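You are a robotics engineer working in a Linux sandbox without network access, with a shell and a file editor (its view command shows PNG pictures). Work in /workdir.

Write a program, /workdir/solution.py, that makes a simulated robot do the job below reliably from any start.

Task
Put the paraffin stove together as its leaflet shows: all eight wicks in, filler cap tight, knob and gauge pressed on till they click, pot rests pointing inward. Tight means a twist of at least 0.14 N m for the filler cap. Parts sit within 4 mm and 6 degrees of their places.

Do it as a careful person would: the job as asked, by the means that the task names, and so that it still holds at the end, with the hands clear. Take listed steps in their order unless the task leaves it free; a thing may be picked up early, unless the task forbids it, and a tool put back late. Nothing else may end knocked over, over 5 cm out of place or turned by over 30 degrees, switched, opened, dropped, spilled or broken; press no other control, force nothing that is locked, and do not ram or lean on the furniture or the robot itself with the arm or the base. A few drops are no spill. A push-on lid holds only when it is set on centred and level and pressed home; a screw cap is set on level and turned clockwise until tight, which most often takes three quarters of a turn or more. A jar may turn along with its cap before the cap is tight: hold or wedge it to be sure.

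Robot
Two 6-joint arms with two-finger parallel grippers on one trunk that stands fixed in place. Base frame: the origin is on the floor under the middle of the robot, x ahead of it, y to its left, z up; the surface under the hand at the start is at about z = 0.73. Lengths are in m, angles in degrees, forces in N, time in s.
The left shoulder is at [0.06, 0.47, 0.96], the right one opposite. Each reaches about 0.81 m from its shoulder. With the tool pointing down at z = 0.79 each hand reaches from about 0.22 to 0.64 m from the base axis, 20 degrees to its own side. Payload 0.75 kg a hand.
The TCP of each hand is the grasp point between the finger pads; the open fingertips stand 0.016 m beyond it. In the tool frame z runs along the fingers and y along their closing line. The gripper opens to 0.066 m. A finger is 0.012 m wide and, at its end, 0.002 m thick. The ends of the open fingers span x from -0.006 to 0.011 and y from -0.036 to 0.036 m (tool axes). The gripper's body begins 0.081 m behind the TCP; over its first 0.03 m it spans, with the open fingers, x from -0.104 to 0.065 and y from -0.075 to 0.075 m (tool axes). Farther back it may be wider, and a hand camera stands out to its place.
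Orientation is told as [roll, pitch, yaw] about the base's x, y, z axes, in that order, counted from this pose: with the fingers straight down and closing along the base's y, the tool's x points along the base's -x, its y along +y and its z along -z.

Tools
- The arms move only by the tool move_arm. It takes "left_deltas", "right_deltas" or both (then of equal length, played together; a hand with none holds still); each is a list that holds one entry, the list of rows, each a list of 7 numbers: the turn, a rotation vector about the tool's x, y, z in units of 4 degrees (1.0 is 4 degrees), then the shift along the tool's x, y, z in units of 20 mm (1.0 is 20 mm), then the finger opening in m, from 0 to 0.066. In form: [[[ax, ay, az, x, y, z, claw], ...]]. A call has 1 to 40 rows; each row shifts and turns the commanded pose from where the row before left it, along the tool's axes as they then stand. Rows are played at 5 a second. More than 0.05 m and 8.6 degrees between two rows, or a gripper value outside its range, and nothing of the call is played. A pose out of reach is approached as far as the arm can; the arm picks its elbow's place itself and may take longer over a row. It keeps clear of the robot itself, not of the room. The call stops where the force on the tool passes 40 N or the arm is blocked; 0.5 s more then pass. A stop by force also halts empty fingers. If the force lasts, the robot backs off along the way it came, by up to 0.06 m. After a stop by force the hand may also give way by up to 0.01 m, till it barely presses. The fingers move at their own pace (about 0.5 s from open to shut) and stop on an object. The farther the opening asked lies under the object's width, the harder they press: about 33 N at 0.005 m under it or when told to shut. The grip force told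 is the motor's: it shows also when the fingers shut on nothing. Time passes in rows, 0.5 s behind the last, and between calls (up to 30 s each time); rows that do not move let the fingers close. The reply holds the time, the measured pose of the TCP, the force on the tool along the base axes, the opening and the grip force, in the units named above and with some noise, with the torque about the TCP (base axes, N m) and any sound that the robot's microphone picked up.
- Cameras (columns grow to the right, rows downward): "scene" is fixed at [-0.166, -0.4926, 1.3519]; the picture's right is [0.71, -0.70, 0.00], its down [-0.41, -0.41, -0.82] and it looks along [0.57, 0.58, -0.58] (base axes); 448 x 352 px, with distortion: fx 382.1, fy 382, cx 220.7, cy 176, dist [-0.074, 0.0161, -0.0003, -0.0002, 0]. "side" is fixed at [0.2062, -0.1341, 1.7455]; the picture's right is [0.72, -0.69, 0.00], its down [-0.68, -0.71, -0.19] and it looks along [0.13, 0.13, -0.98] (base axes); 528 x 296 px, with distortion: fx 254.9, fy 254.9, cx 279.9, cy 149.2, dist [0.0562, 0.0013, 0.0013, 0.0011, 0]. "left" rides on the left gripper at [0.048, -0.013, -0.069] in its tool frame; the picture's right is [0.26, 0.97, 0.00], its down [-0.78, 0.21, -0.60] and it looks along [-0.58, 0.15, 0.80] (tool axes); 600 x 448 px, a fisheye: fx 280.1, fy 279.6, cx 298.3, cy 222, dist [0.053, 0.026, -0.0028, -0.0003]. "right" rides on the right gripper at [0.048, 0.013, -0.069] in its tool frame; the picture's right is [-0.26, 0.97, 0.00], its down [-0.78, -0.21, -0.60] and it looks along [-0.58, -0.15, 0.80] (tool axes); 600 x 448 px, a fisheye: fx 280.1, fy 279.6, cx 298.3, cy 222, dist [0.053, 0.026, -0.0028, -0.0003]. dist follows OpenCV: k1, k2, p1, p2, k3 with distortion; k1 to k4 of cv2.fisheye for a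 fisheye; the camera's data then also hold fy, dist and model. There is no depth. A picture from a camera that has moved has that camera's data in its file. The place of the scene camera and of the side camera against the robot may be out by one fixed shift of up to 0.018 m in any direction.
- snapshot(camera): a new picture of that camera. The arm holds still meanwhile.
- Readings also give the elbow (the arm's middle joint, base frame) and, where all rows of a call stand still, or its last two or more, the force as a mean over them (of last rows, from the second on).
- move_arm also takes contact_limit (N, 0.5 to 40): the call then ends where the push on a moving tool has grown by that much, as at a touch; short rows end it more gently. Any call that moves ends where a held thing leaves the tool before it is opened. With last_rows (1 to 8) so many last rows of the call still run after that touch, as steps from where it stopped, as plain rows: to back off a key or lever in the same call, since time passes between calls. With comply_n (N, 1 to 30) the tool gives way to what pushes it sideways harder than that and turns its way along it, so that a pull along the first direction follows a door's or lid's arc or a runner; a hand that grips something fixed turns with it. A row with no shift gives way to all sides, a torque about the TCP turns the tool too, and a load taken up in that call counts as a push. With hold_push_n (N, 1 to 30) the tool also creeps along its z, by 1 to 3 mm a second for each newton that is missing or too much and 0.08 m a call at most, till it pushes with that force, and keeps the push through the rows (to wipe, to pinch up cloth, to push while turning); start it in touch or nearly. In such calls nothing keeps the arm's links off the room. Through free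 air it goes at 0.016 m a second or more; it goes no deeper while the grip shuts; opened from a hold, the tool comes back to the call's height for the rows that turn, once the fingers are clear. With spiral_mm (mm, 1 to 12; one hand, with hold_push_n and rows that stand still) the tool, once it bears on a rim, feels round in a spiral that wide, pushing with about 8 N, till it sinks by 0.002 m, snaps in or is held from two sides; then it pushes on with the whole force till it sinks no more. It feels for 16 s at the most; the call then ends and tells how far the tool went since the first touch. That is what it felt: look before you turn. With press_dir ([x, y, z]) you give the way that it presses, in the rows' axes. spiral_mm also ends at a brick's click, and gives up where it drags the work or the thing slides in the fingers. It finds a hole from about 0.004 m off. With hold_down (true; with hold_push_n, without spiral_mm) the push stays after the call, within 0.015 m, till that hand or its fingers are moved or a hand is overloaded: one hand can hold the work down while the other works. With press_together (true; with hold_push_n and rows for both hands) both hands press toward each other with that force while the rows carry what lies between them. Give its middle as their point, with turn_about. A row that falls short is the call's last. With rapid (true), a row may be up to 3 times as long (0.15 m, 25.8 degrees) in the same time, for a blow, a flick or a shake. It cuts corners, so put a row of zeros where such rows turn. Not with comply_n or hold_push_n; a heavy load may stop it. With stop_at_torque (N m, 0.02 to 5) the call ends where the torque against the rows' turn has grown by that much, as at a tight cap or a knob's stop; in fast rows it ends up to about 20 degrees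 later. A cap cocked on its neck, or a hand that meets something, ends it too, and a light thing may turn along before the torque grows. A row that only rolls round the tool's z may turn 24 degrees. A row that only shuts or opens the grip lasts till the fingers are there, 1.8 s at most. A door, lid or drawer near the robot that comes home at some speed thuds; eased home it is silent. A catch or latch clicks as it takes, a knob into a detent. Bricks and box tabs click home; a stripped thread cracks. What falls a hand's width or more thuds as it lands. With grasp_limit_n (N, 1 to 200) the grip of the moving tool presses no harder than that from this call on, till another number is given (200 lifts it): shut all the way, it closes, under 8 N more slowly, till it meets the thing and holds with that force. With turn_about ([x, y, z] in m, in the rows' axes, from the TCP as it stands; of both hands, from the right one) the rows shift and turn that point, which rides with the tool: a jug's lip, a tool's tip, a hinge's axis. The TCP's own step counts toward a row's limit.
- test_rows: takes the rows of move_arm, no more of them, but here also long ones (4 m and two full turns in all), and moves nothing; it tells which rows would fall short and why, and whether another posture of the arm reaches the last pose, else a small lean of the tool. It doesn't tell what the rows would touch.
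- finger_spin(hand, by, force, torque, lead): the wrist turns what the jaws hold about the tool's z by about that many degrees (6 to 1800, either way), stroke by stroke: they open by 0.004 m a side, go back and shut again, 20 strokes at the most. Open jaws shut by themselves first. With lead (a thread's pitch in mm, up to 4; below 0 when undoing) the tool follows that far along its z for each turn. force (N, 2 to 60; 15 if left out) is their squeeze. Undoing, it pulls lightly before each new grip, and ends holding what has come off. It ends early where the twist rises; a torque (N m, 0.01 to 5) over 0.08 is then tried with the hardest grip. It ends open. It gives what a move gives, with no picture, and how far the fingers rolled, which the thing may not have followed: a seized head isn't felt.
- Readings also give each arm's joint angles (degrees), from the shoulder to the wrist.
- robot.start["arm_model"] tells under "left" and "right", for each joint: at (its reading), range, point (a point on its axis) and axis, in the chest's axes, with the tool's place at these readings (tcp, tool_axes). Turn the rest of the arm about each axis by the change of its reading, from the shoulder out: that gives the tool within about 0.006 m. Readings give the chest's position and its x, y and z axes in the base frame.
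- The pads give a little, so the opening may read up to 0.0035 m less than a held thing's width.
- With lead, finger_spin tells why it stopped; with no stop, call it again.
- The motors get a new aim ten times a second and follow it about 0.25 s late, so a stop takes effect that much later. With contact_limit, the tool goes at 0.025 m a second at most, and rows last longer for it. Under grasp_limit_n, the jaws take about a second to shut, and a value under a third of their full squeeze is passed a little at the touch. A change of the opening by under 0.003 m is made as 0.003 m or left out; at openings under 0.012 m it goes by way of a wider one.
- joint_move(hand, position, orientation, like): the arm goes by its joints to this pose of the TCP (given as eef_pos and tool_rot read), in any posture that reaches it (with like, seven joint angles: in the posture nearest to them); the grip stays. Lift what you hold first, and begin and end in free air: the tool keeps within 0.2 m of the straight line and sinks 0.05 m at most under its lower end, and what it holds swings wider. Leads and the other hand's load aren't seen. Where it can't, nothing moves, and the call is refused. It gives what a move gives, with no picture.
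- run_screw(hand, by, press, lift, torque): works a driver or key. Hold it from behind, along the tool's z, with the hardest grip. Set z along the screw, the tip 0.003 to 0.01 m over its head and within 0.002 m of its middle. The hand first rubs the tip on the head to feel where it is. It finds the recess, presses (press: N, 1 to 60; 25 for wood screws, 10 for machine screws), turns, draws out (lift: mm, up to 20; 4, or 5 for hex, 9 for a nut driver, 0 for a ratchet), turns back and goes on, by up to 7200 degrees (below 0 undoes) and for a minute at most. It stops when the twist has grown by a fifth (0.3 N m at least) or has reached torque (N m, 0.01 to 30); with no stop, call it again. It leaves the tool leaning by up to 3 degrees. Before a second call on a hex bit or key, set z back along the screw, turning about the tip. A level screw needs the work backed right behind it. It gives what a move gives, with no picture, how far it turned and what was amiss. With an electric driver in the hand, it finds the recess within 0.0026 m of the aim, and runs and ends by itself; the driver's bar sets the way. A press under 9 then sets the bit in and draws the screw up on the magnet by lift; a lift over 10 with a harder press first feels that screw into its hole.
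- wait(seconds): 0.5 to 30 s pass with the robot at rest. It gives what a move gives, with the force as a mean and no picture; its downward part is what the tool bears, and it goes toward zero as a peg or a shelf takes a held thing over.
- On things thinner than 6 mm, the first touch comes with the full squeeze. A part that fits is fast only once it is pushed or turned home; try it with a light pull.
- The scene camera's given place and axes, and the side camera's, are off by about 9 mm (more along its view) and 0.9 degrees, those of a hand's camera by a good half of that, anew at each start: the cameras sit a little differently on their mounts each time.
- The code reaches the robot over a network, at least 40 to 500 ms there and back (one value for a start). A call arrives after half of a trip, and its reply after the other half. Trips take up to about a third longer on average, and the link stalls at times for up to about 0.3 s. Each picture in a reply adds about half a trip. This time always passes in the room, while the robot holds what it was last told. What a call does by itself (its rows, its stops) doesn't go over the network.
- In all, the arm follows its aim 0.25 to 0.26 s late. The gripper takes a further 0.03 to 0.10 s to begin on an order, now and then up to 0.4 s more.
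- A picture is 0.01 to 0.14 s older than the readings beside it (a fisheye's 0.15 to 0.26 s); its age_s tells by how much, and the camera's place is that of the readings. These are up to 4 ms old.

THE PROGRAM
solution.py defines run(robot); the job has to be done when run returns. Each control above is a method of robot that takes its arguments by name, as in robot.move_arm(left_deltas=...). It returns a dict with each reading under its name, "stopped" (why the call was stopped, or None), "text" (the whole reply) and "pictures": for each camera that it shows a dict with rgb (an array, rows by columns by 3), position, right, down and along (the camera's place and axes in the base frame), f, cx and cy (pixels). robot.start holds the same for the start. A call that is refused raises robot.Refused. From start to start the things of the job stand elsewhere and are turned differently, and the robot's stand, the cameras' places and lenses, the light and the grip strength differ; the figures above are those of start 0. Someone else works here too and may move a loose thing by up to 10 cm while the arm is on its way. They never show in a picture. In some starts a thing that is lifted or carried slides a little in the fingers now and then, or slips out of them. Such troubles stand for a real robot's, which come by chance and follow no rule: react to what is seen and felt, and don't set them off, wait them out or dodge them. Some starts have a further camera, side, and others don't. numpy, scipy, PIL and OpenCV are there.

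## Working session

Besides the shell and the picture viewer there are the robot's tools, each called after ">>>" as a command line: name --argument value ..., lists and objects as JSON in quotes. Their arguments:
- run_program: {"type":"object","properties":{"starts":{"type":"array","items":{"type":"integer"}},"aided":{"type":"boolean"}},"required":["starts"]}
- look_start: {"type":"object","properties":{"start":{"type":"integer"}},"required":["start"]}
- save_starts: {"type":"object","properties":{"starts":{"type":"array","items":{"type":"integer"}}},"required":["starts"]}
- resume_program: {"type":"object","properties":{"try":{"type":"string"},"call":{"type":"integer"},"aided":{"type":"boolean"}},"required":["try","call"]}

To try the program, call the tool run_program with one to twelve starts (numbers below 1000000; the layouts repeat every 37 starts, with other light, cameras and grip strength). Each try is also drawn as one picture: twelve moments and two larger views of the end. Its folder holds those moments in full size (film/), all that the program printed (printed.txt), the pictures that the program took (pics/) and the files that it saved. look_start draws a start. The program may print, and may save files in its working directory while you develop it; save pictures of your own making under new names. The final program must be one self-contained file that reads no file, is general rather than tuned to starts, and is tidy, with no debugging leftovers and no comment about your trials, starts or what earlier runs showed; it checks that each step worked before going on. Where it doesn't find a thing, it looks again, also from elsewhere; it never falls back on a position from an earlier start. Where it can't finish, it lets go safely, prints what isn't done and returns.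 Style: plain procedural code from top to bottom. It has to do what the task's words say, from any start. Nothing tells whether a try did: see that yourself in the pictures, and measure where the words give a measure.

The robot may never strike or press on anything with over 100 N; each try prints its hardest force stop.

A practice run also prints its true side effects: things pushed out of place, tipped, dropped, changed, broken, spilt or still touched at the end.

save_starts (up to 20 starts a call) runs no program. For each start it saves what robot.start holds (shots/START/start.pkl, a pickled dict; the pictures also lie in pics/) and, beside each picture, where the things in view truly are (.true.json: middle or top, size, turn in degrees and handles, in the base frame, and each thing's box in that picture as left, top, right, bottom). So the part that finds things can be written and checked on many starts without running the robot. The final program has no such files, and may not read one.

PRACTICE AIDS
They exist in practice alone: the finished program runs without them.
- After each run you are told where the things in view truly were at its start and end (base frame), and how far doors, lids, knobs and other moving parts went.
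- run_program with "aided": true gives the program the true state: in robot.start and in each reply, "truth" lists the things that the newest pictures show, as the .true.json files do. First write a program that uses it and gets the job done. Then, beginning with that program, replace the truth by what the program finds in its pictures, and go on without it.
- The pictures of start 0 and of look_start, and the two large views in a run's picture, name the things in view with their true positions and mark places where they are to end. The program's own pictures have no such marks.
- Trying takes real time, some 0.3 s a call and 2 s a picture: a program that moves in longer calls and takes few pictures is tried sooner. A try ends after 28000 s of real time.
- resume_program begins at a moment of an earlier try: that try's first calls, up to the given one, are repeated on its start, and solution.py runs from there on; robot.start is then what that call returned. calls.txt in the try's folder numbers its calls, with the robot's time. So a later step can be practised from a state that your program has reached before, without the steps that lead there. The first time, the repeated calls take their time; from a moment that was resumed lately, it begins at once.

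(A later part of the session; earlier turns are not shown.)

```bash
cd /workdir; cat src/20_camera.py src/30_calib.py
```

```text
# ---------------------------------------------------------------- pictures

# Colours as lightness, log(red / green) and log(green / blue), against the burner plate's grey.
TINTS = {"brass": ((-0.1, 0.22, 0.85), (2.0, 0.2, 0.38)), "green": ((-0.3, -0.45, 0.2), (1.0, 0.26, 0.25)),
         "red": ((-0.15, 0.85, 0.08), (1.0, 0.4, 0.3)), "white": ((0.45, 0.03, 0.06), (0.4, 0.1, 0.12)),
         "black": ((-0.6, 0.02, -0.03), (0.5, 0.13, 0.16)), "soot": ((-0.75, 0.09, 0.05), (0.4, 0.16, 0.2)),
         "steel": ((-0.28, 0.08, 0.08), (0.5, 0.16, 0.24)), "orange": ((0.2, 0.45, 0.35), (0.7, 0.28, 0.3))}
# Which way the colour changes on crossing an edge into the thing; "any" takes every change.
STEPS = {"any": (0, 0, 0), "dark": (-1, 0, 0), "light": (1, 0, 0), "brass": (0, 0.4, 0.9), "red": (0, 1, 0)}

# A finger's corners in mm: across, out from its pad, and along the tool.
FINGER = np.array([[-2.3, 0, 16], [8.5, 0, 16], [8.5, 2.2, 16], [-2.3, 2.2, 16], [16.7, 4, -25], [16.7, 20, -25],
                   [-16, 4, -25], [-16, 20, -25], [-26, 7, -54], [-26, 24, -54], [19, 6, -40], [19, 25, -40]])
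KNUCKLE = np.array([[x, out, z] for out in (6, 30) for x, z in ((19, -37), (28, -48), (29, -58), (19, -64), (-18, -62))])
FINGER_LINES = [((-1.56, 0, 14), (-24.25, 6.33, -48), (-1, 0, 0), 24, 7),
                ((8.88, 2.65, 14), (16.66, 19.82, -25), (0, 1, 0.4), 20, -99),
                ((0, -0.18, 15.42), (7, -0.22, 15.38), (0, 0, 1), 4, 15),
                ((5, 6.27, -56.28), (14, 6.25, -56.28), (0, 0, 1), 6, 38),
                ((7.8, 4.76, -30), (10.07, 5.96, -42), (-1, 0, 0), 6, 38)]


def on_finger(points, width, side):
    return (np.asarray(points) / 1000 + [0, width / 2, 0]) * [1, side, 1]


def project(view, points):
    """Pixels of points given in the camera's frame."""
    radius = length(points[..., :2]) + 1e-12
    angle = np.arctan2(radius, points[..., 2])
    scale = angle * (1 + sum(float(k) * (angle * angle) ** n for n, k in enumerate(view.dist, 1))) / radius
    return view.centre + view.focal * points[..., :2] * scale[..., None]


def pixels_of(view, points):
    return project(view, apply(inverse(view.camera), points))


def sample(image, pixels):
    """The image's values at pixels of any array shape; zero outside of it."""
    flat = pixels.reshape(-1, 2).astype(np.float32)
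    rows = np.resize(flat, (len(flat) // 1000 + 1, 1000, 2))
    values = cv2.remap(image, rows[..., 0], rows[..., 1], cv2.INTER_LINEAR)
    return values.reshape(-1, *image.shape[2:])[:len(flat)].reshape(pixels.shape[:-1] + image.shape[2:])


def filled(view, corners):
    """Which pixels a convex body with these corners covers."""
    between = corners[:, None, None] + np.linspace(0, 0.5, 5)[:, None] * (corners[None, :, None] - corners[:, None, None])
    pixels = pixels_of(view, between.reshape(-1, 3))
    mask = np.zeros(view.rgb.shape[:2], np.uint8)
    return cv2.fillConvexPoly(mask, cv2.convexHull(pixels.round().astype(np.int32)), 1)


def under_fingers(view, tool, width):
    """Which pixels the fingers of a hand cover."""
    return np.any([filled(view, apply(tool, on_finger(corners, width, side))) for side in (-1, 1) for corners in (FINGER, KNUCKLE)], axis=0)


def refresh(view):
    """Brings a view up to date with the calibration: its place, its colours and what the fingers leave free."""
    arm = arms[view.hand]
    view.tool = true_tool(view.hand, view.joints)
    view.camera = view.tool @ arm.mount
    rgb = view.rgb.astype(np.float32) / arm.grey.astype(np.float32)
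    channels = np.float32([[1 / 3, 1, 0], [1 / 3, -1, 1], [1 / 3, 0, -1]])
    view.shades, view.colour = [rgb @ channels], np.log(rgb + 0.07) @ channels
    rows, columns = np.indices(view.rgb.shape[:2])
    hidden = np.hypot(columns - view.centre[0], rows - view.centre[1]) > 326
    hidden[[0, -1]] = hidden[:, [0, -1]] = True
    hidden |= under_fingers(view, view.tool, view.width)
    view.free = 1 - cv2.dilate(hidden.astype(np.float32), np.ones((5, 5)))
    return view


def as_view(hand, picture):
    arm = arms[hand]
    return refresh(Record(hand=hand, rgb=picture["rgb"], joints=arm.joints, width=arm.width, dist=picture["dist"],
                          focal=np.array([picture["f"], picture["fy"]]), centre=np.array([picture["cx"], picture["cy"]])))


def snap(hand):
    return as_view(hand, world.robot.snapshot(camera=hand)["pictures"][hand])


def likeness(colour, tint):
    """From 0 to 1, how much each pixel looks like a tint, given by its name or by its middle and spread."""
    middle, spread = TINTS[tint] if isinstance(tint, str) else tint
    return 1 / (1 + (((colour - np.float32(middle)) / np.float32(spread)) ** 2).sum(axis=-1) ** 2)


# ---------------------------------------------------------------- fitting outlines to pictures
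# An outline has a row for each point on an edge: place, direction along, direction outward, colour step.

def arc(middle, radius, step, count, first=0.0, last=360.0, outward=1):
    angles = np.radians(first + (last - first) * (np.arange(count) + 0.5) / count)
    out = np.stack([np.cos(angles), np.sin(angles), 0 * angles], axis=1)
    return np.hstack([middle + radius * out, out @ turn("z", 90).T, outward * out, np.tile(STEPS[step], (count, 1))])


def line(start, end, outward, step, count):
    start, end = np.asarray(start, float), np.asarray(end, float)
    places = start + np.outer((np.arange(count) + 0.5) / count, end - start)
    return np.hstack([places, np.tile([*unit(end - start), *outward, *STEPS[step]], (count, 1))])


def contrast(changes, steps):
    """How strong an edge these changes of colour make, in the median over the pictures that a view holds."""
    return np.median(np.where(steps.any(axis=-1), (changes * steps).sum(axis=-1), length(changes)), axis=0)


def edge_strengths(view, to_camera, outline, reach):
    """For each point: its pixel, its normal, and how strong an edge there is at offsets along that normal."""
    pixels, along, out = (project(view, apply(to_camera, outline[:, :3] + 1e-4 * step))
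                          for step in (0, outline[:, 3:6], outline[:, 6:9]))
    along = unit(along - pixels)
    normals = along[:, ::-1] * [1, -1]
    normals *= np.sign(((out - pixels) * normals).sum(axis=1))[:, None]
    offsets = np.arange(-reach - 2, reach + 2.01, 0.25)
    spots = pixels[:, None] + offsets[:, None] * normals[:, None]
    profiles = [sum(sample(shades, spots + k * along[:, None]) for k in (-1, 0, 1)) / 3 for shades in view.shades]
    strength = contrast(-4 * ndimage.gaussian_filter1d(profiles, 2.5, axis=2, order=1), outline[:, None, 9:])
    seen = ndimage.minimum_filter1d(sample(view.free, spots), 9, axis=1) > 0.5
    return pixels, normals, offsets[8:-8], (strength * seen)[:, 8:-8], seen[:, len(offsets) // 2]


def edge_misses(view, to_camera, outline, reach, near):
    """How far each visible point lies from the strongest edge by it, and how that changes with its pose.

    The unit is a pixel, or for points nearer than near what a pixel would cover there.
    """
    pixels, normals, offsets, strength, seen = edge_strengths(view, to_camera, outline, reach)
    best = np.clip((strength * (1 - 0.4 * (offsets / reach) ** 2)).argmax(axis=1), 1, len(offsets) - 2)
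    before, peak, after = (strength[np.arange(len(best)), best + k] for k in (-1, 0, 1))
    found = (peak > 0.018) & (peak > 0.97 * np.maximum(before, after))
    misses = offsets[best] + np.clip(0.125 * (before - after) / np.minimum(before - 2 * peak + after, -1e-9), -0.3, 0.3)
    nudges = np.diag([0.01] * 3 + [1e-5] * 3)
    slopes = [((project(view, apply(to_camera @ from_vector(nudge), outline[:, :3])) - pixels) * normals).sum(axis=1)
              / nudge.sum() for nudge in nudges]
    scale = np.maximum(near / length(apply(to_camera, outline[:, :3])), 1)
    return (misses / scale)[found], (slopes / scale).T[found], np.count_nonzero(seen | found)


def fit_outline(views, outline_from, guess, spread, reaches=(6, 5, 4, 3, 2, 1.5), start=None, pivot=(0, 0, 0), rough=False):
    """The pose near the guess at which a thing's outline lies on the edges in these views.

    spread gives the doubt about the guess: three turns about the pivot and three shifts, along the thing's own axes.
    A rough outline may be a little too large or too small, and is trusted less where the camera is near.
    Returns the pose, the share of the visible points that lie on an edge, their number and what they tell.
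    """
    lever = np.eye(6)
    lever[3:, :3] = np.radians(np.cross(np.eye(3), pivot)).T
    frame, prior = guess if start is None else start, block_diag(lever.T @ np.diag(1 / np.square(spread)) @ lever, 3 if rough else 1e6)
    for reach in reaches:
        found = []
        for view in views:
            to_camera = inverse(view.camera) @ frame
            found.append(edge_misses(view, to_camera, outline_from(inverse(to_camera)[:3, 3], view), reach, 0.17 * rough))
        misses, slopes = (np.concatenate([each[k] for each in found]) for k in (0, 1))
        slopes, gone, change = np.c_[slopes, np.ones(len(slopes))], np.r_[to_vector(inverse(guess) @ frame), 0], np.zeros(7)
        for width in (1.0, 0.5, 0.3, 0.2, 0.2, 0.2):
            weights = 4 / (1 + ((misses - slopes @ change) / (width * reach)) ** 2)
            told = slopes.T @ (slopes * weights[:, None])
            change = np.linalg.solve(told + prior, slopes.T @ (weights * misses) - prior @ gone)
        frame = frame @ from_vector(change[:6])
    count = np.count_nonzero(np.abs(misses - slopes @ change) < 0.7)
    return Record(pose=frame, share=count / max(sum(each[2] for each in found), 1), count=count, told=told[:6, :6])


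def best_of(views, outline_from, frames):
    """Of several poses, the one whose outline lies on the strongest edges."""
    totals = np.zeros(len(frames))
    for view in views:
        outline = outline_from(apply(inverse(frames[len(frames) // 2]), view.camera[:3, 3]), view)
        to_cameras = inverse(view.camera) @ np.array(frames)
        pixels, out = (project(view, np.einsum("fij,pj->fpi", to_cameras[:, :3, :3], outline[:, :3] + 1e-4 * step)
                               + to_cameras[:, None, :3, 3]) for step in (0, outline[:, 6:9]))
        softened, across = [cv2.GaussianBlur(shades, (0, 0), 1.2) for shades in view.shades], 2.5 * unit(out - pixels)
        changes = np.array([sample(soft, pixels - across) - sample(soft, pixels + across) for soft in softened])
        totals += (np.clip(contrast(changes, outline[:, 9:]), 0, 0.4) * sample(view.free, pixels)).sum(axis=1)
    return frames[totals.argmax()]


def grid(*axes):
    return np.stack(np.meshgrid(*axes, indexing="ij"), axis=-1).reshape(-1, len(axes))


# ---------------------------------------------------------------- searching level planes

CELL = 0.002


def axes_round(middle, half):
    return [np.arange(m - h, m + h, CELL) for m, h in zip(middle[:2], np.broadcast_to(half, 2))]


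def from_above(view, image, xs, ys, height):
    """An image of a view laid out on a level plane, and how well the view sees each spot: best from straight above."""
    spots = apply(inverse(view.camera), grid(xs, ys, [height]).reshape(len(xs), len(ys), 3)).astype(np.float32)
    pixels = project(view, spots)
    steep = np.float32(view.camera[2, 3] - height) / length(spots)
    return sample(image, pixels), sample(view.free, pixels) * ((steep > 0.53) & (spots[..., 2] > 0)) * steep ** 4


def stamp(spots, radius):
    """A filter kernel that takes the mean over discs round these spots."""
    size = int(np.ceil((np.abs(spots[:, :2]).max() + radius) / CELL))
    cells = grid(*[np.arange(-size, size + 1) * CELL] * 2)
    inside = np.clip((radius - length(cells[:, None] - spots[:, :2]).min(axis=1)) / CELL + 0.5, 0, 1)
    return (inside / inside.sum()).reshape(2 * size + 1, -1).astype(np.float32)


def filtered(image, kernel):
    return cv2.filter2D(image.astype(np.float32), -1, kernel.astype(np.float32), borderType=cv2.BORDER_CONSTANT)


def peaks(match, xs, ys, count=1):
    """The highest peaks of a map, each with its place on the table."""
    rows, columns = np.nonzero(match == ndimage.maximum_filter(match, 7))
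    return [(match[rows[k], columns[k]], np.array([xs[rows[k]], ys[columns[k]], TABLE]))
            for k in np.argsort(-match[rows, columns])[:count]]


def edge_map(views, xs, ys, height):
    """The edges on which these views agree on a level plane, as complex numbers with twice the angle of their normals."""
    edges, seen = 0, 0.2
    for view in views:
        shades, free = from_above(view, view.shades[0], xs, ys, height)
        slope = np.gradient(shades, axis=0) + 1j * np.gradient(shades, axis=1)
        doubled = (slope ** 2).sum(axis=2)
        edges, seen = edges + free * doubled / (np.abs(doubled) + 0.004), seen + free
    return edges / seen


def edge_match(edges, outline, width=CELL):
    """How well a map of edges shows a level outline round each spot."""
    steps = CELL * np.arange(size := -int((np.abs(outline[:, :2]).max() + width) / CELL), 1 - size)
    distances = length(grid(steps, steps)[:, None] - outline[:, :2])
    weights = np.clip(1 - distances.min(axis=1) / width, 0, 1)
    kernel = (weights * (outline[distances.argmin(axis=1), 6:8] @ [1, 1j]) ** 2 / weights.sum()).reshape(len(steps), -1)
    return filtered(edges.real, kernel.real) + filtered(edges.imag, kernel.imag)


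def mean_likeness(views, tint, xs, ys, height):
    """How much each spot of a plane looks like a tint in all the views that see it."""
    maps, seen = np.array([from_above(view, likeness(view.colour, tint), xs, ys, height) for view in views]).swapaxes(0, 1)
    return ((np.sqrt(np.maximum(maps, 0)) * seen).sum(axis=0) / (seen.sum(axis=0) + 0.1)) ** 2

# ---------------------------------------------------------------- the tank
# Its frame has the origin on the table under its middle.

TUBES = [0.034 * turn("z", 22.5 + 45 * k)[:, 0] + [0, 0, 0.1] for k in range(8)]
SOCKETS = [0.084 * turn("z", 90 * k)[:, 0] + [0, 0, 0.095] for k in range(4)]
NECK = np.array([0.068, -0.068, 0.070])
KNOB_SPINDLE = np.array([-0.068, -0.068, 0.068])
GAUGE_SPINDLE = np.array([0.068, 0.068, 0.068])
DECK, PLATE, RIM = 0.056, 0.0923, 0.099


def at_height(point, height):
    return np.array([point[0], point[1], height])


def behind(points, eye, radius, bottom, top, bore=0.0):
    """Which points an upright cylinder or tube round the origin hides from the eye."""
    rays = eye - points
    first, last = (np.clip((level - points[:, 2]) / np.maximum(rays[:, 2], 1e-6), 0, 1) for level in (bottom, top))
    nearest = np.clip(-(points * rays)[:, :2].sum(axis=1) / (length(rays[:, :2]) ** 2 + 1e-12), first, last)
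    radii = [length((points + share[:, None] * rays)[:, :2]) for share in (nearest, first, last)]
    return (last > first) & (radii[0] < radius) & (np.maximum(*radii[1:]) >= bore)


def tank_outline(eye, view):
    """The edges of the tank that show from a place in its frame."""
    facing = heading(eye)
    hidden = np.degrees(np.arccos(min(1, 0.066 / length(eye[:2])))) + 6
    edges = [arc([0, 0, 0.0981], 0.0643, "any", 60, facing + hidden, facing + 360 - hidden),
             arc([0, 0, 0.0993], 0.0193, "light", 12, facing + 110, facing + 250), arc(at_height(NECK, 0.0696), 0.0093, "dark", 20),
             arc(at_height(KNOB_SPINDLE, 0.0556), 0.017, "red", 24), arc(at_height(GAUGE_SPINDLE, 0.0556), 0.017, "light", 24)]
    edges += [arc(at_height(tube, 0.0982), 0.0043, "dark", 12) for tube in TUBES]
    for socket in SOCKETS:
        for k in range(4):
            out, along = turn("z", 90 * k).T[:2]
            edges.append(line(socket + 0.0057 * out - 0.004 * along, socket + 0.0057 * out + 0.004 * along, out, "dark", 4))
    outline = np.concatenate(edges)
    outline = outline[unit(eye - outline[:, :3])[:, 2] > 0.17]
    return outline[~behind(outline[:, :3], eye, 0.063, 0.088, RIM) | (outline[:, 2] > 0.09)]


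def spot_tubes(view, middle, half):
    """How well the ring of brass tubes shows in a view within half of a place, and its rough pose."""
    xs, ys = axes_round(middle, half + 0.045)
    brass, seen = from_above(view, likeness(view.colour, "brass"), xs, ys, TABLE + 0.097)
    brass, found = brass * (seen > 0), []
    for yaw in range(0, 45, 5):
        ring = np.array(TUBES) @ turn("z", yaw).T
        match = filtered(brass, stamp(ring, 0.007)) - filtered(brass, stamp(ring @ turn("z", 22.5), 0.004))
        score, place = peaks(match, xs, ys)[0]
        found.append((score, pose(turn("z", yaw), place)))
    return max(found, key=lambda each: each[0])


def redness(view, tank):
    disc = arc(at_height(KNOB_SPINDLE, DECK), 0.012, "red", 24)[:, :3]
    return sample(likeness(view.colour, "red"), pixels_of(view, apply(tank, disc))).mean()


def sight_tank(views, middle, half):
    """Notes in each view that shows the bare tank how it stands against the camera; returns these views."""
    spotted = [(view, frame) for view in views for score, frame in [spot_tubes(view, middle, half)] if score > 0.25]
    if not spotted:
        return []

    def turned(frame, yaw):
        return frame @ pose(turn("z", 45 * round((yaw - heading(frame[:, 0])) / 45)))

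    yaw = max(range(0, 360, 15), key=lambda yaw: sum(redness(view, turned(frame, yaw)) for view, frame in spotted))
    return [view for view, frame in spotted if measure_tank(view, turned(frame, yaw), [5, 5, 5, 0.01, 0.01, 0.015])]


def measure_tank(view, guess, spread):
    fit = fit_outline([view], tank_outline, guess, spread)
    view.sight = Record(pose=inverse(view.camera) @ fit.pose, told=fit.told)
    view.fit = fit  #dev
    return fit.share > 0.6 and fit.count > 100


# ---------------------------------------------------------------- calibration

def finger_outline(eye, view):
    edges = []
    for side in (-1, 1):
        for start, end, outward, count, least in FINGER_LINES:
            if 1000 * (view.width / 2 - side * eye[1]) > least:
                edges.append(line(*on_finger([start, end], view.width, side), np.multiply(outward, [1, side, 1]), "dark", count))
    return np.concatenate(edges)


def fit_fingers(hand, views):
    """Finds how the camera sits on the hand from the outline of the fingers; tells whether that worked."""
    arm = arms[hand]
    for view in views:
        view.camera, view.free = arm.mount, np.ones_like(view.free)
    steps = np.arange(-0.018, 0.0181, 0.002)
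    start = best_of(views, finger_outline, [pose(place=shift) for shift in grid(steps, steps, steps)])
    fit = fit_outline(views, finger_outline, np.eye(4), [0.8] * 3 + [0.007] * 3, (10, 8, 6, 4, 3, 2, 1.5), start)
    if fit.share > 0.6:
        arm.mount = inverse(fit.pose) @ arm.mount
        arm.fingers = Record(pose=inverse(arm.mount), told=fit.told)
    return fit.share > 0.6


def whitened(sight, predicted, floor):
    """The miss between a measured pose and a predicted one, in units of what the measurement can tell."""
    doubt = 4 * np.linalg.inv(sight.told) + np.diag(np.square(floor))
    return np.linalg.solve(np.linalg.cholesky(doubt), to_vector(inverse(sight.pose) @ predicted))


def adjust_arms(views):
    """Finds each arm's joint offsets, its place and its camera's mount from sights of the tank. Returns their misses."""
    mounts = {hand: inverse(arm.fingers.pose) for hand, arm in arms.items()}
    spread = [1, 0.5, 0.5, 2.5, 3, 4, 0.006, 0.006, 0.006]

    def misses(values):
        world.tank = pose(turn("z", values[0]), [*values[1:3], TABLE])
        rest = []
        for (hand, arm), part in zip(arms.items(), values[3:].reshape(2, 15)):
            arm.offset, arm.shift, arm.mount = part[:6], part[6:9], from_vector(part[9:]) @ mounts[hand]
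            rest += [part[:9] / spread, whitened(arm.fingers, inverse(arm.mount), [0.15] * 3 + [0.0002] * 3)]
        sights = [whitened(view.sight, inverse(true_tool(view.hand, view.joints) @ arms[view.hand].mount) @ world.tank,
                           [0.08] * 3 + [0.00015] * 3) for view in views]
        return np.concatenate(sights + rest)

    first = views[-1].camera @ views[-1].sight.pose
    values = np.r_[heading(first[:, 0]), first[:2, 3], np.zeros(30)]
    scale = np.r_[1, 0.005, 0.005, np.tile(np.r_[spread, [0.3] * 3, [0.001] * 3], 2)]
    for loss in ("soft_l1", "cauchy"):
        values = least_squares(misses, values, x_scale=scale, loss=loss, f_scale=2, max_nfev=25).x
    return length(misses(values)[:6 * len(views)].reshape(-1, 6))


def plate_grey(views):
    """The colour of the tank's grey plate to a camera."""
    ring = apply(world.tank, arc([0, 0, PLATE], 0.049, "any", 60)[:, :3])
    return np.median([colour for view in views for pixels in [pixels_of(view, ring)]
                      for colour in sample(view.rgb, pixels)[sample(view.free, pixels) > 0.5]], axis=0)
```

```bash
cd /workdir; cat src/40_parts.py src/45_survey.py
```

```text
# ---------------------------------------------------------------- the parts
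# A part's frame has the origin under its middle; a pot rest's is under its post, with x along its bar.
# Rings are the level circles that show as edges: radius, height, colour step and which side of them shows.

SHAPES = {
    "cap": Record(radius=0.0163, height=0.017, hollow=False, tint="black", side="any",
                  rings=[(0.0163, 0.017, "any", "far"), (0.0163, 0, "any", "near")]),
    "gauge": Record(radius=0.013, height=0.022, hollow=False, tint="white", side="any",
                    rings=[(0.0086, 0.022, "dark", "all"), (0.013, 0.021, "light", "far")]),
    "knob": Record(radius=0.014, height=0.021, hollow=False, tint="red", side="any",
                   rings=[(0.014, 0.021, "red", "far"), (0.014, 0, "any", "near")]),
    "wick": Record(radius=0.0037, height=0.062, hollow=False, tint="white", side="any",
                   rings=[(0.0036, 0.0616, "any", "all"), (0.0036, 0.0004, "any", "near")]),
    "inner sleeve": Record(radius=0.0255, height=0.074, hollow=True, tint="steel", side="any",
                           rings=[(0.023, 0.0735, "dark", "all"), (0.0254, 0.0735, "light", "far"), (0.0254, 0, "dark", "near"),
                                  (0.023, 0, "any", "far")]),
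    "outer sleeve": Record(radius=0.0443, height=0.068, hollow=True, tint="soot", side="dark",
                           rings=[(0.0421, 0.0668, "dark", "all"), (0.0443, 0.0668, "any", "far"), (0.0443, 0, "dark", "near"),
                                  (0.0421, 0, "light", "far")]),
    "heat shield": Record(radius=0.0605, height=0.088, hollow=True, tint="white", side="any",
                          rings=[(0.058, 0.087, "dark", "all"), (0.0605, 0.087, "light", "far"), (0.0605, 0, "any", "near"),
                                 (0.058, 0, "any", "far")]),
    "flame spreader": Record(radius=0.029, height=0.0115, hollow=False, tint="brass", side=None,
                             rings=[(0.029, 0.0115, "brass", "all")])}
POST = np.array([[-0.0046, -0.0046, 0], [0.0046, 0.0046, 0.148]])
BAR = np.array([[0.0046, -0.0046, 0.138], [0.05, 0.0046, 0.148]])
SPINE = np.concatenate([grid([0], [0], np.linspace(0.005, 0.143, 18)), grid(np.linspace(0.008, 0.045, 6), [0], [0.143])])
RACKS = {"wick": Record(holes=grid([-0.018, 0.018], [-0.054, -0.018, 0.018, 0.054], [0.006]), depth=0.02, rise=0.062, tilt=0),
         "pot rest": Record(holes=grid([0.0008], [-0.063, -0.021, 0.021, 0.063], [0.016]), depth=0.028, rise=0.04, tilt=3.3)}


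def height_of(kind):
    return BAR[1, 2] if kind == "pot rest" else SHAPES[kind].height


def radius_of(kind):
    return BAR[1, 0] if kind == "pot rest" else SHAPES[kind].radius


def seeing(views, point, count=3):
    """The views that have a point in their free part and look at it most steeply."""
    views = [view for view in views if apply(inverse(view.camera), point)[2] > 0
             and sample(view.free, pixels_of(view, point[None]))[0] > 0.5]
    return sorted(views, key=lambda view: unit(point - view.camera[:3, 3])[2])[:count]


def colour_at(views, points):
    """The median colour of these points in the views that see them."""
    colours = [sample(view.colour, pixels)[sample(view.free, pixels) > 0.5]
               for view in views for pixels in [pixels_of(view, points)]]
    colours = np.concatenate(colours + [np.zeros((0, 3))])
    return np.median(colours, axis=0) if len(colours) else np.full(3, 9.0)


def lying(frame):
    return frame[2, 2] < 0.95


def round_outline(kind, tipped):
    """A function that gives the edges of a round part, upright or tipped over, as they show from a place in its frame."""
    shape = SHAPES[kind]

    def outline_from(eye, view):
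        rings = shape.rings
        if tipped:
            rings = [(shape.radius, end, "any", "all" if way * (eye[2] - end) > 0.03 else "near") for end, way in ((0, -1), (shape.height, 1))]
        facing, half = heading(eye), np.degrees(np.arccos(min(1, shape.radius / length(eye[:2]))))
        spans = {"all": (0, 360), "far": (facing + half, facing + 360 - half), "near": (facing - half, facing + half)}
        edges = [arc([0, 0, height], radius, step, int((16 + 800 * radius) * np.ptp(spans[part]) / 360), *spans[part])
                 for radius, height, step, part in rings]
        for out in [turn("z", facing + way * half)[:, 0] for way in (-1, 1) if shape.side and half > 20]:
            step = "any" if tipped else shape.side
            edges.append(line(shape.radius * out, shape.radius * out + [0, 0, shape.height], out, step, int(250 * shape.height)))
        outline = np.concatenate(edges)
        return outline[(length(outline[:, :2]) > shape.radius - 0.001) | (outline[:, 2] > 0.001)
                       | ~behind(outline[:, :3], eye, 1, shape.height - 0.001, shape.height, shape.radius - 0.004)]

    return outline_from


def looks_like(kind, views, frame):
    shape = SHAPES[kind]
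    radius, height = (shape.radius - 0.001, shape.height - 0.012) if shape.hollow else (0.82 * shape.radius, shape.height)
    score = likeness(colour_at(views, apply(frame, arc([0, 0, height], radius, "any", 16)[:, :3])), shape.tint)
    if kind == "gauge":
        score = min(score, likeness(colour_at(views, apply(frame, [[0, 0, height]])), "orange"))
    return score


def spot_round(kind, views, middle, half):
    """The rough pose of a round part that stands on the table within half of a place, or None."""
    shape = SHAPES[kind]
    xs, ys = axes_round(middle, np.add(half, shape.radius + 0.005))
    ring, found = arc([0, 0, 0], shape.radius, "any", int(6000 * shape.radius)), []
    for match, place in peaks(edge_match(edge_map(views, xs, ys, TABLE + shape.height), ring), xs, ys, 6):
        colour = looks_like(kind, seeing(views, place + [0, 0, shape.height]), pose(place=place))
        if match > 0.3 and colour > (0.12 if shape.hollow and match > 0.42 else 0.3):
            found.append((match * np.sqrt(colour), pose(place=place)))
    return max(found, key=lambda each: each[0])[1] if found else None


def on_side(kind, place, yaw):
    """The pose of a round part that lies on its side with its middle over a place."""
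    shape = SHAPES[kind]
    return pose(turn("z", yaw) @ turn("y", 90), place + [0, 0, shape.radius]) @ pose(place=(0, 0, -shape.height / 2))


def spot_tipped(kind, views, middle, half):
    """Rough poses of a round part that lies on its side within half of a place."""
    shape = SHAPES[kind]
    xs, ys = axes_round(middle, np.add(half, shape.height))
    corners = np.multiply([[1, -1, 0], [1, 1, 0], [-1, 1, 0], [-1, -1, 0]], [shape.height / 2, shape.radius, 0])
    edges, matches = edge_map(views, xs, ys, TABLE + 1.4 * shape.radius), []
    for yaw in range(0, 180, 6):
        turned = corners @ turn("z", yaw).T
        sides = [edge_match(edges, line(a, b, unit(a + b), "any", 40), 2 * CELL) for a, b in zip(turned, np.roll(turned, 1, axis=0))]
        matches.append(np.prod(np.maximum(sides, 0) + 0.02, axis=0))
    yaws = 6 * np.argmax(matches, axis=0)
    return [on_side(kind, place, yaws[xs.searchsorted(place[0]), ys.searchsorted(place[1])])
            for _, place in peaks(np.max(matches, axis=0), xs, ys, 8)]


def spot_pattern(image, xs, ys, spots, gaps, radius, yaws):
    """How well and where a map is high at the spots of a pattern and low at its gaps."""
    found = []
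    for yaw in yaws:
        axes = turn("z", yaw)
        match, place = peaks(filtered(image, stamp(spots @ axes.T, radius)) - filtered(image, stamp(gaps @ axes.T, radius)), xs, ys)[0]
        found.append((match, pose(axes, place)))
    return max(found, key=lambda each: each[0])


def spot_rack(kind, views, middle, half, yaws, holes):
    """How well and where the tops of the wicks or pot rests in these holes of their rack show."""
    xs, ys = axes_round(middle, np.add(half, 0.1))
    if kind == "wick":
        white = mean_likeness(views, "white", xs, ys, TABLE + 0.066)
        gaps = np.concatenate([holes + shift for shift in grid([-0.012, 0.012], [-0.012, 0.012], [0])])
        return spot_pattern(white, xs, ys, holes, gaps, 0.004, yaws)
    black = mean_likeness(views, "black", xs, ys, TABLE + 0.16)
    bars = np.concatenate([holes + [x, 0, 0] for x in np.arange(0.009, 0.054, 0.004)])
    gaps = np.concatenate([bars + [0, y, 0] for y in (-0.016, 0.016)] + [holes + [x, 0, 0] for x in (-0.006, 0.068)])
    return spot_pattern(black, xs, ys, bars, gaps, 0.005, yaws)


def spot_fallen(part, views):
    """Rough poses of a pot rest that lies about, from a random search among thin dark shapes where nothing else is known."""
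    xs, ys = axes_round(part.pose[:3, 3], 0.27)
    zs, chance = TABLE + np.arange(0.004, 0.11, 2 * CELL), np.random.default_rng(0)
    black = np.stack([mean_likeness(views, "black", xs, ys, z) for z in zs], axis=2)
    thin = ndimage.uniform_filter(black, (3, 3, 1)) - ndimage.uniform_filter(black, (15, 15, 1))
    thin[thin > 0.12] *= gaps(with_radius(grid(xs, ys, zs)[thin.ravel() > 0.12]), solids(part)).min(axis=1) > 0.003
    if thin.max() <= 0.12:
        return []

    def scores(frames):
        cells = (SPINE @ frames[:, :3, :3].swapaxes(1, 2) + frames[:, None, :3, 3] - [xs[0], ys[0], zs[0]]) / [CELL, CELL, 2 * CELL]
        return ndimage.map_coordinates(thin, np.moveaxis(cells, -1, 0), order=1).mean(axis=1)

    corners, others = chance.choice(grid(xs, ys, zs)[thin.ravel() > 0.12], (2, 400000))
    fitting = np.argsort(np.abs(length(corners - others) - 0.1))[:30000]
    posts = unit(corners - others)[fitting]
    bars = unit(np.cross(posts, chance.normal(size=posts.shape)))
    frames = np.tile(np.eye(4), (len(posts), 1, 1))
    frames[:, :3] = np.stack([bars, np.cross(posts, bars), posts, corners[fitting] - 0.143 * posts], axis=2)
    frames = frames[np.argsort(-scores(frames))[:40]]
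    for size in (1, 1, 0.7, 0.5, 0.3):
        nudges = np.array([pose(place=SPINE[10]) @ from_vector(vector) @ pose(place=-SPINE[10])
                           for vector in chance.normal(size=(300, 6)) * size * [3, 3, 20, 0.003, 0.003, 0.006]])
        frames = np.array([frame @ nudges[scores(frame @ nudges).argmax()] for frame in frames])
    frames = frames[np.argsort(-scores(frames))]
    return [frame for k, frame in enumerate(frames) if all(length(apply(frame - other, SPINE)).max() > 0.015 for other in frames[:k])][:5]


def spot_tank(views, middle, half, yaws):
    """How well and where the tank's green deck shows, whatever stands on it."""
    xs, ys = axes_round(middle, np.add(half, 0.1))
    border = np.concatenate([arc(corner, 0.045, "any", 7, heading(corner) - 45, heading(corner) + 45)
                             for corner in grid([-0.057, 0.057], [-0.057, 0.057], [0])]
                            + [line(*np.array([[0.102, -0.057, 0], [0.102, 0.057, 0]]) @ turn("z", yaw).T, turn("z", yaw)[:, 0], "any", 11)
                               for yaw in range(0, 360, 90)])
    inside, outside = (border[:, :3] + way * border[:, 6:9] for way in (-0.009, 0.012))
    return spot_pattern(mean_likeness(views, "green", xs, ys, TABLE + 0.04), xs, ys, inside, outside, 0.007, yaws)


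def box_outline(eye, low, high):
    """The edges of a box that show against what lies behind it, and those of its lighter top."""
    edges, bounds = [], np.array([low, high])
    for along, a, b in ((0, 1, 2), (1, 2, 0), (2, 0, 1)):
        for i, j in ((0, 0), (0, 1), (1, 0), (1, 1)):
            ends, out = bounds.copy(), np.zeros(3)
            ends[:, a], ends[:, b], out[[a, b]] = bounds[i, a], bounds[j, b], [i - 0.5, j - 0.5]
            faces, count = np.count_nonzero((eye - ends[0]) * out > 0), 4 + int(250 * (high[along] - low[along]))
            if faces == 1:
                edges.append(line(*ends, unit(out), "any", count))
            elif faces == 2 and out[2] > 0:
                edges.append(line(*ends, unit(out * [1, 1, 0]), "light", count))
    return np.concatenate(edges)


def through_box(points, eye, low, high):
    """Which points lie on a ray from the eye that passes through a box, before or behind them."""
    shares = (np.array([low, high])[:, None] - eye) / (points - eye + 1e-12)
    return np.maximum(shares.min(axis=0).max(axis=1), 0) < shares.max(axis=0).min(axis=1)


def rest_outline(sunk):
    """A function that gives the edges of a pot rest whose post is hidden up to a height."""
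    def outline_from(eye, view):
        post = POST + [[0, 0, sunk], [0, 0, 0]]
        edges = [box_outline(eye, *post), box_outline(eye, *BAR)]
        outline = np.concatenate([part[~through_box(part[:, :3] + 3e-4 * part[:, 6:9], eye, *other)]
                                  for part, other in zip(edges, (BAR, post))])
        return outline[(outline[:, 2] > sunk) | (sunk == 0)]

    return outline_from


# ---------------------------------------------------------------- looking round

SURVEY = [(0.52, 0.30, 12), (0.42, 0.30, 0), (0.29, 0.28, 0), (0.29, 0.04, 0), (0.39, 0.05, 8), (0.46, 0.08, 20)]
WORKSPACE = ([0.47, 0.0], [0.26, 0.42])
TABLE_TOP = ([0.5, 0.0], [0.3, 0.85])


def survey_poses(hand, roll):
    return [pose(leaning(0, lean, SIDE[hand] * roll / 3), [x, -SIDE[hand] * y, 1.02]) for x, y, lean in SURVEY]


def viewing_pose(hand, point, distance, roll, swing, lean):
    """A reachable pose, well above the table, with a point in the free part of the picture; or None."""
    bearing = heading(point - SHOULDER[hand])
    for share, farther, more in grid([1, 0.6, 0.2], [0, 0.04, 0.09, 0.14], np.arange(0, 60 - lean, 3)):
        axes = turn("z", bearing + share * swing) @ turn("y", -lean - more) @ turn("z", -share * swing) @ DOWN @ turn("z", roll)
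        tool = pose(axes, point - axes @ ((distance + farther) * np.array([-0.2, 0, 0.98]) + arms[hand].mount[:3, 3]))
        joints = joints_for(hand, tool)
        if joints is not None and joints[2] > 32 and tool[2, 3] > 0.95 and tool[0, 3] < 0.56:
            return tool
    return None


def glance(hand, tool):
    """Takes a picture from a pose high above everything."""
    follow(hand, [joints_for(hand, tool)], grip=OPEN)
    return snap(hand)


def learn_camera(hand):
    """Finds a camera's place on its hand, and its rough colours, from the fingers against the wall."""
    arm = arms[hand]
    for lean in (50, 60, 40):
        views = [glance(hand, pose(leaning(0, lean), [0.42, -SIDE[hand] * 0.25, 1.08]))]
        set_grip(hand, 0.04)
        views.append(snap(hand))
        arm.grey = 0.6 * np.median(views[0].rgb[views[0].free > 0], axis=0)
        if fit_fingers(hand, [refresh(view) for view in views]):
            return
    raise Trouble("the %s camera does not make out its fingers" % hand)


def calibrate(roll):
    """Looks over the table and round the tank with each hand, and fits the arms to what was seen. Returns the views."""
    views, sights = [], []
    follow("right", [joints_for("right", home("right"))])
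    for hand in HANDS:
        learn_camera(hand)
        views += [glance(hand, tool) for tool in survey_poses(hand, roll)]
        sights += sight_tank([view for view in views if view.hand == hand], [0.52, 0.05], 0.24)
        if not sights:
            raise Trouble("the tank is not in sight")
        middle = at_height(np.median([(view.camera @ view.sight.pose)[:3, 3] for view in sights], axis=0), TABLE + 0.1)
        tools = [viewing_pose(hand, middle, 0.24, *way) for way in ((-120, 0, 6), (-50, 60, 20), (0, 0, 30), (50, -60, 20), (120, 0, 6))]
        close = [glance(hand, tool) for tool in tools if tool is not None]
        views, sights = views + close, sights + sight_tank(close, middle, 0.08)
        follow(hand, [joints_for(hand, home(hand))])
    adjust_arms(sights)
    for hand in HANDS:
        arms[hand].grey = plate_grey([refresh(view) for view in sights if view.hand == hand])
    sights = [view for view in views if measure_tank(refresh(view), world.tank, [1, 1, 1, 0.003, 0.003, 0.003])]
    misses = adjust_arms(sights)
    LOG("calibration", misses.round(1), *[(arm.offset, arm.shift * 1000) for arm in arms.values()])  #dev
    if min(sum(view.hand == hand and miss < 5 for view, miss in zip(sights, misses)) for hand in HANDS) < 5:
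        raise Trouble("the views of the tank disagree")
    return [refresh(view) for view in views]


def look_round(roll):
    """Views of the whole table and of the wanted part's place; with a roll, more of them and with the hands turned by it."""
    views, places = [], [top_of(part.kind, part.pose) for part in [world.wanted] if part]
    for hand in HANDS:
        points = [*places, *grid([0.36, 0.58] if roll else [], [-SIDE[hand] * 0.24, -SIDE[hand] * 0.06], [TABLE + 0.03])]
        for tool in survey_poses(hand, roll) + [viewing_pose(hand, point, 0.3, SIDE[hand] * roll, 0, 0) for point in points]:
            if tool is not None:
                travel(hand, tool, OPEN)
                views.append(snap(hand))
    return views


def look_aside():
    """Views of the table to the left and to the right of the stove's parts."""
    views = []
    for hand in HANDS:
        for x, y, lean in ((0.3, 0.52, 0), (0.42, 0.5, 0), (0.52, 0.52, 15), (0.45, 0.64, 8), (0.3, 0.64, 0)):
            travel(hand, pose(leaning(0, lean), [x, -SIDE[hand] * y, 1.06]), OPEN)
            views.append(snap(hand))
    return views


def at_rest(station, frame):
    """How a part that was set upright into a station comes to lean there."""
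    return pivoted(frame, turn("y", station.tilt), [0, 0, station.depth / 2])


def by_posts(rack, views):
    """The bars of the pot rests also fit a rack that is turned round or one hole further on; their dark posts decide."""
    posts = np.concatenate([RACKS["pot rest"].holes + [0.003, 0, height] for height in (0.05, 0.07, 0.09)])
    ways = [rack @ pose(turn("z", yaw), (x, y, 0)) for yaw, x in ((0, 0), (180, 0.062)) for y in (0, -0.042, 0.042)]
    return min(ways, key=lambda way: sum(colour_at(views, apply(way, [post]))[0] for post in posts))


def find_parts(views):
    """Notes where each part and the two racks stand."""
    loose = {kind: spot_round(kind, views, *WORKSPACE) for kind in SHAPES if kind != "wick"}
    racks = {kind: spot_rack(kind, views, *WORKSPACE, range(0, 180, 3), rack.holes) for kind, rack in RACKS.items()}
    LOG("racks", [round(float(match), 2) for match, _ in racks.values()])  #dev
    missing = [kind for kind, frame in loose.items() if frame is None] + [kind for kind, (match, _) in racks.items() if match < 0.2]
    if missing:
        raise Trouble("not in sight: " + ", ".join(missing))
    world.racks = {"wick": racks["wick"][1], "pot rest": by_posts(racks["pot rest"][1], views)}
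    world.holes = [Record(kind=kind, pose=world.racks[kind] @ pose(turn("z", spin), place), place=place, depth=rack.depth, rise=rack.rise,
                          tilt=rack.tilt, play=0.0008, on_tank=False, misses=0)
                   for kind, spins in (("wick", [0]), ("pot rest", [0, 90, 180, 270]))
                   for rack in [RACKS[kind]] for spin in spins for place in rack.holes]
    standing = ([(kind, frame, None) for kind, frame in loose.items()]
                + [(hole.kind, at_rest(hole, hole.pose), hole) for hole in world.holes[:12]])
    world.parts = [Record(kind=kind, pose=frame, hole=hole, held=False, fitted=False, fallen=False, goal=None, mishaps=[])
                   for kind, frame, hole in standing]
    map_room(views)


def map_room(views):
    """Notes how far the parts spread, and fences off the leaflet behind them and other people's things at both sides."""
    skin = np.concatenate([apply(part.pose, corners_of(part.kind)) for part in world.parts])
    world.low, world.high = skin[:, :2].min(axis=0), skin[:, :2].max(axis=0)
    world.back = max(world.high[0] + 0.025, world.tank[0, 3] + 0.16)
    xs, ys, bare = np.arange(world.low[0], world.back - 0.05, CELL), world.high[1] + np.arange(0.04, 0.2, CELL), 0
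    for low, high in ((-0.15, 0), (0.06, 0.12)):
        patch = grid(xs[:100:5], world.high[1] + np.linspace(low, high, 10), [TABLE])
        colour = colour_at([view for view in views if view.hand == "left"], patch)
        bare = bare + mean_likeness(views, (colour, (1.2, 0.2, 0.25)), xs, ys, TABLE)
    left, right = ys[(ndimage.median_filter(bare, 7) < 0.45).any(axis=0)].min(initial=ys[-1]), world.low[1] - 0.05
    world.spots = grid(xs[::5], np.arange(world.low[1], left, 0.01), [TABLE])
    world.fences = [solid(pose(place=(x, y, TABLE)), 0, height, 0, (1, 1))
                    for x, y, height in ((world.back + 1, 0, 0.3), (0, left + 1, 0.065), (0, right - 1, 0.08), (0, right - 1.12, 0.16))]
```

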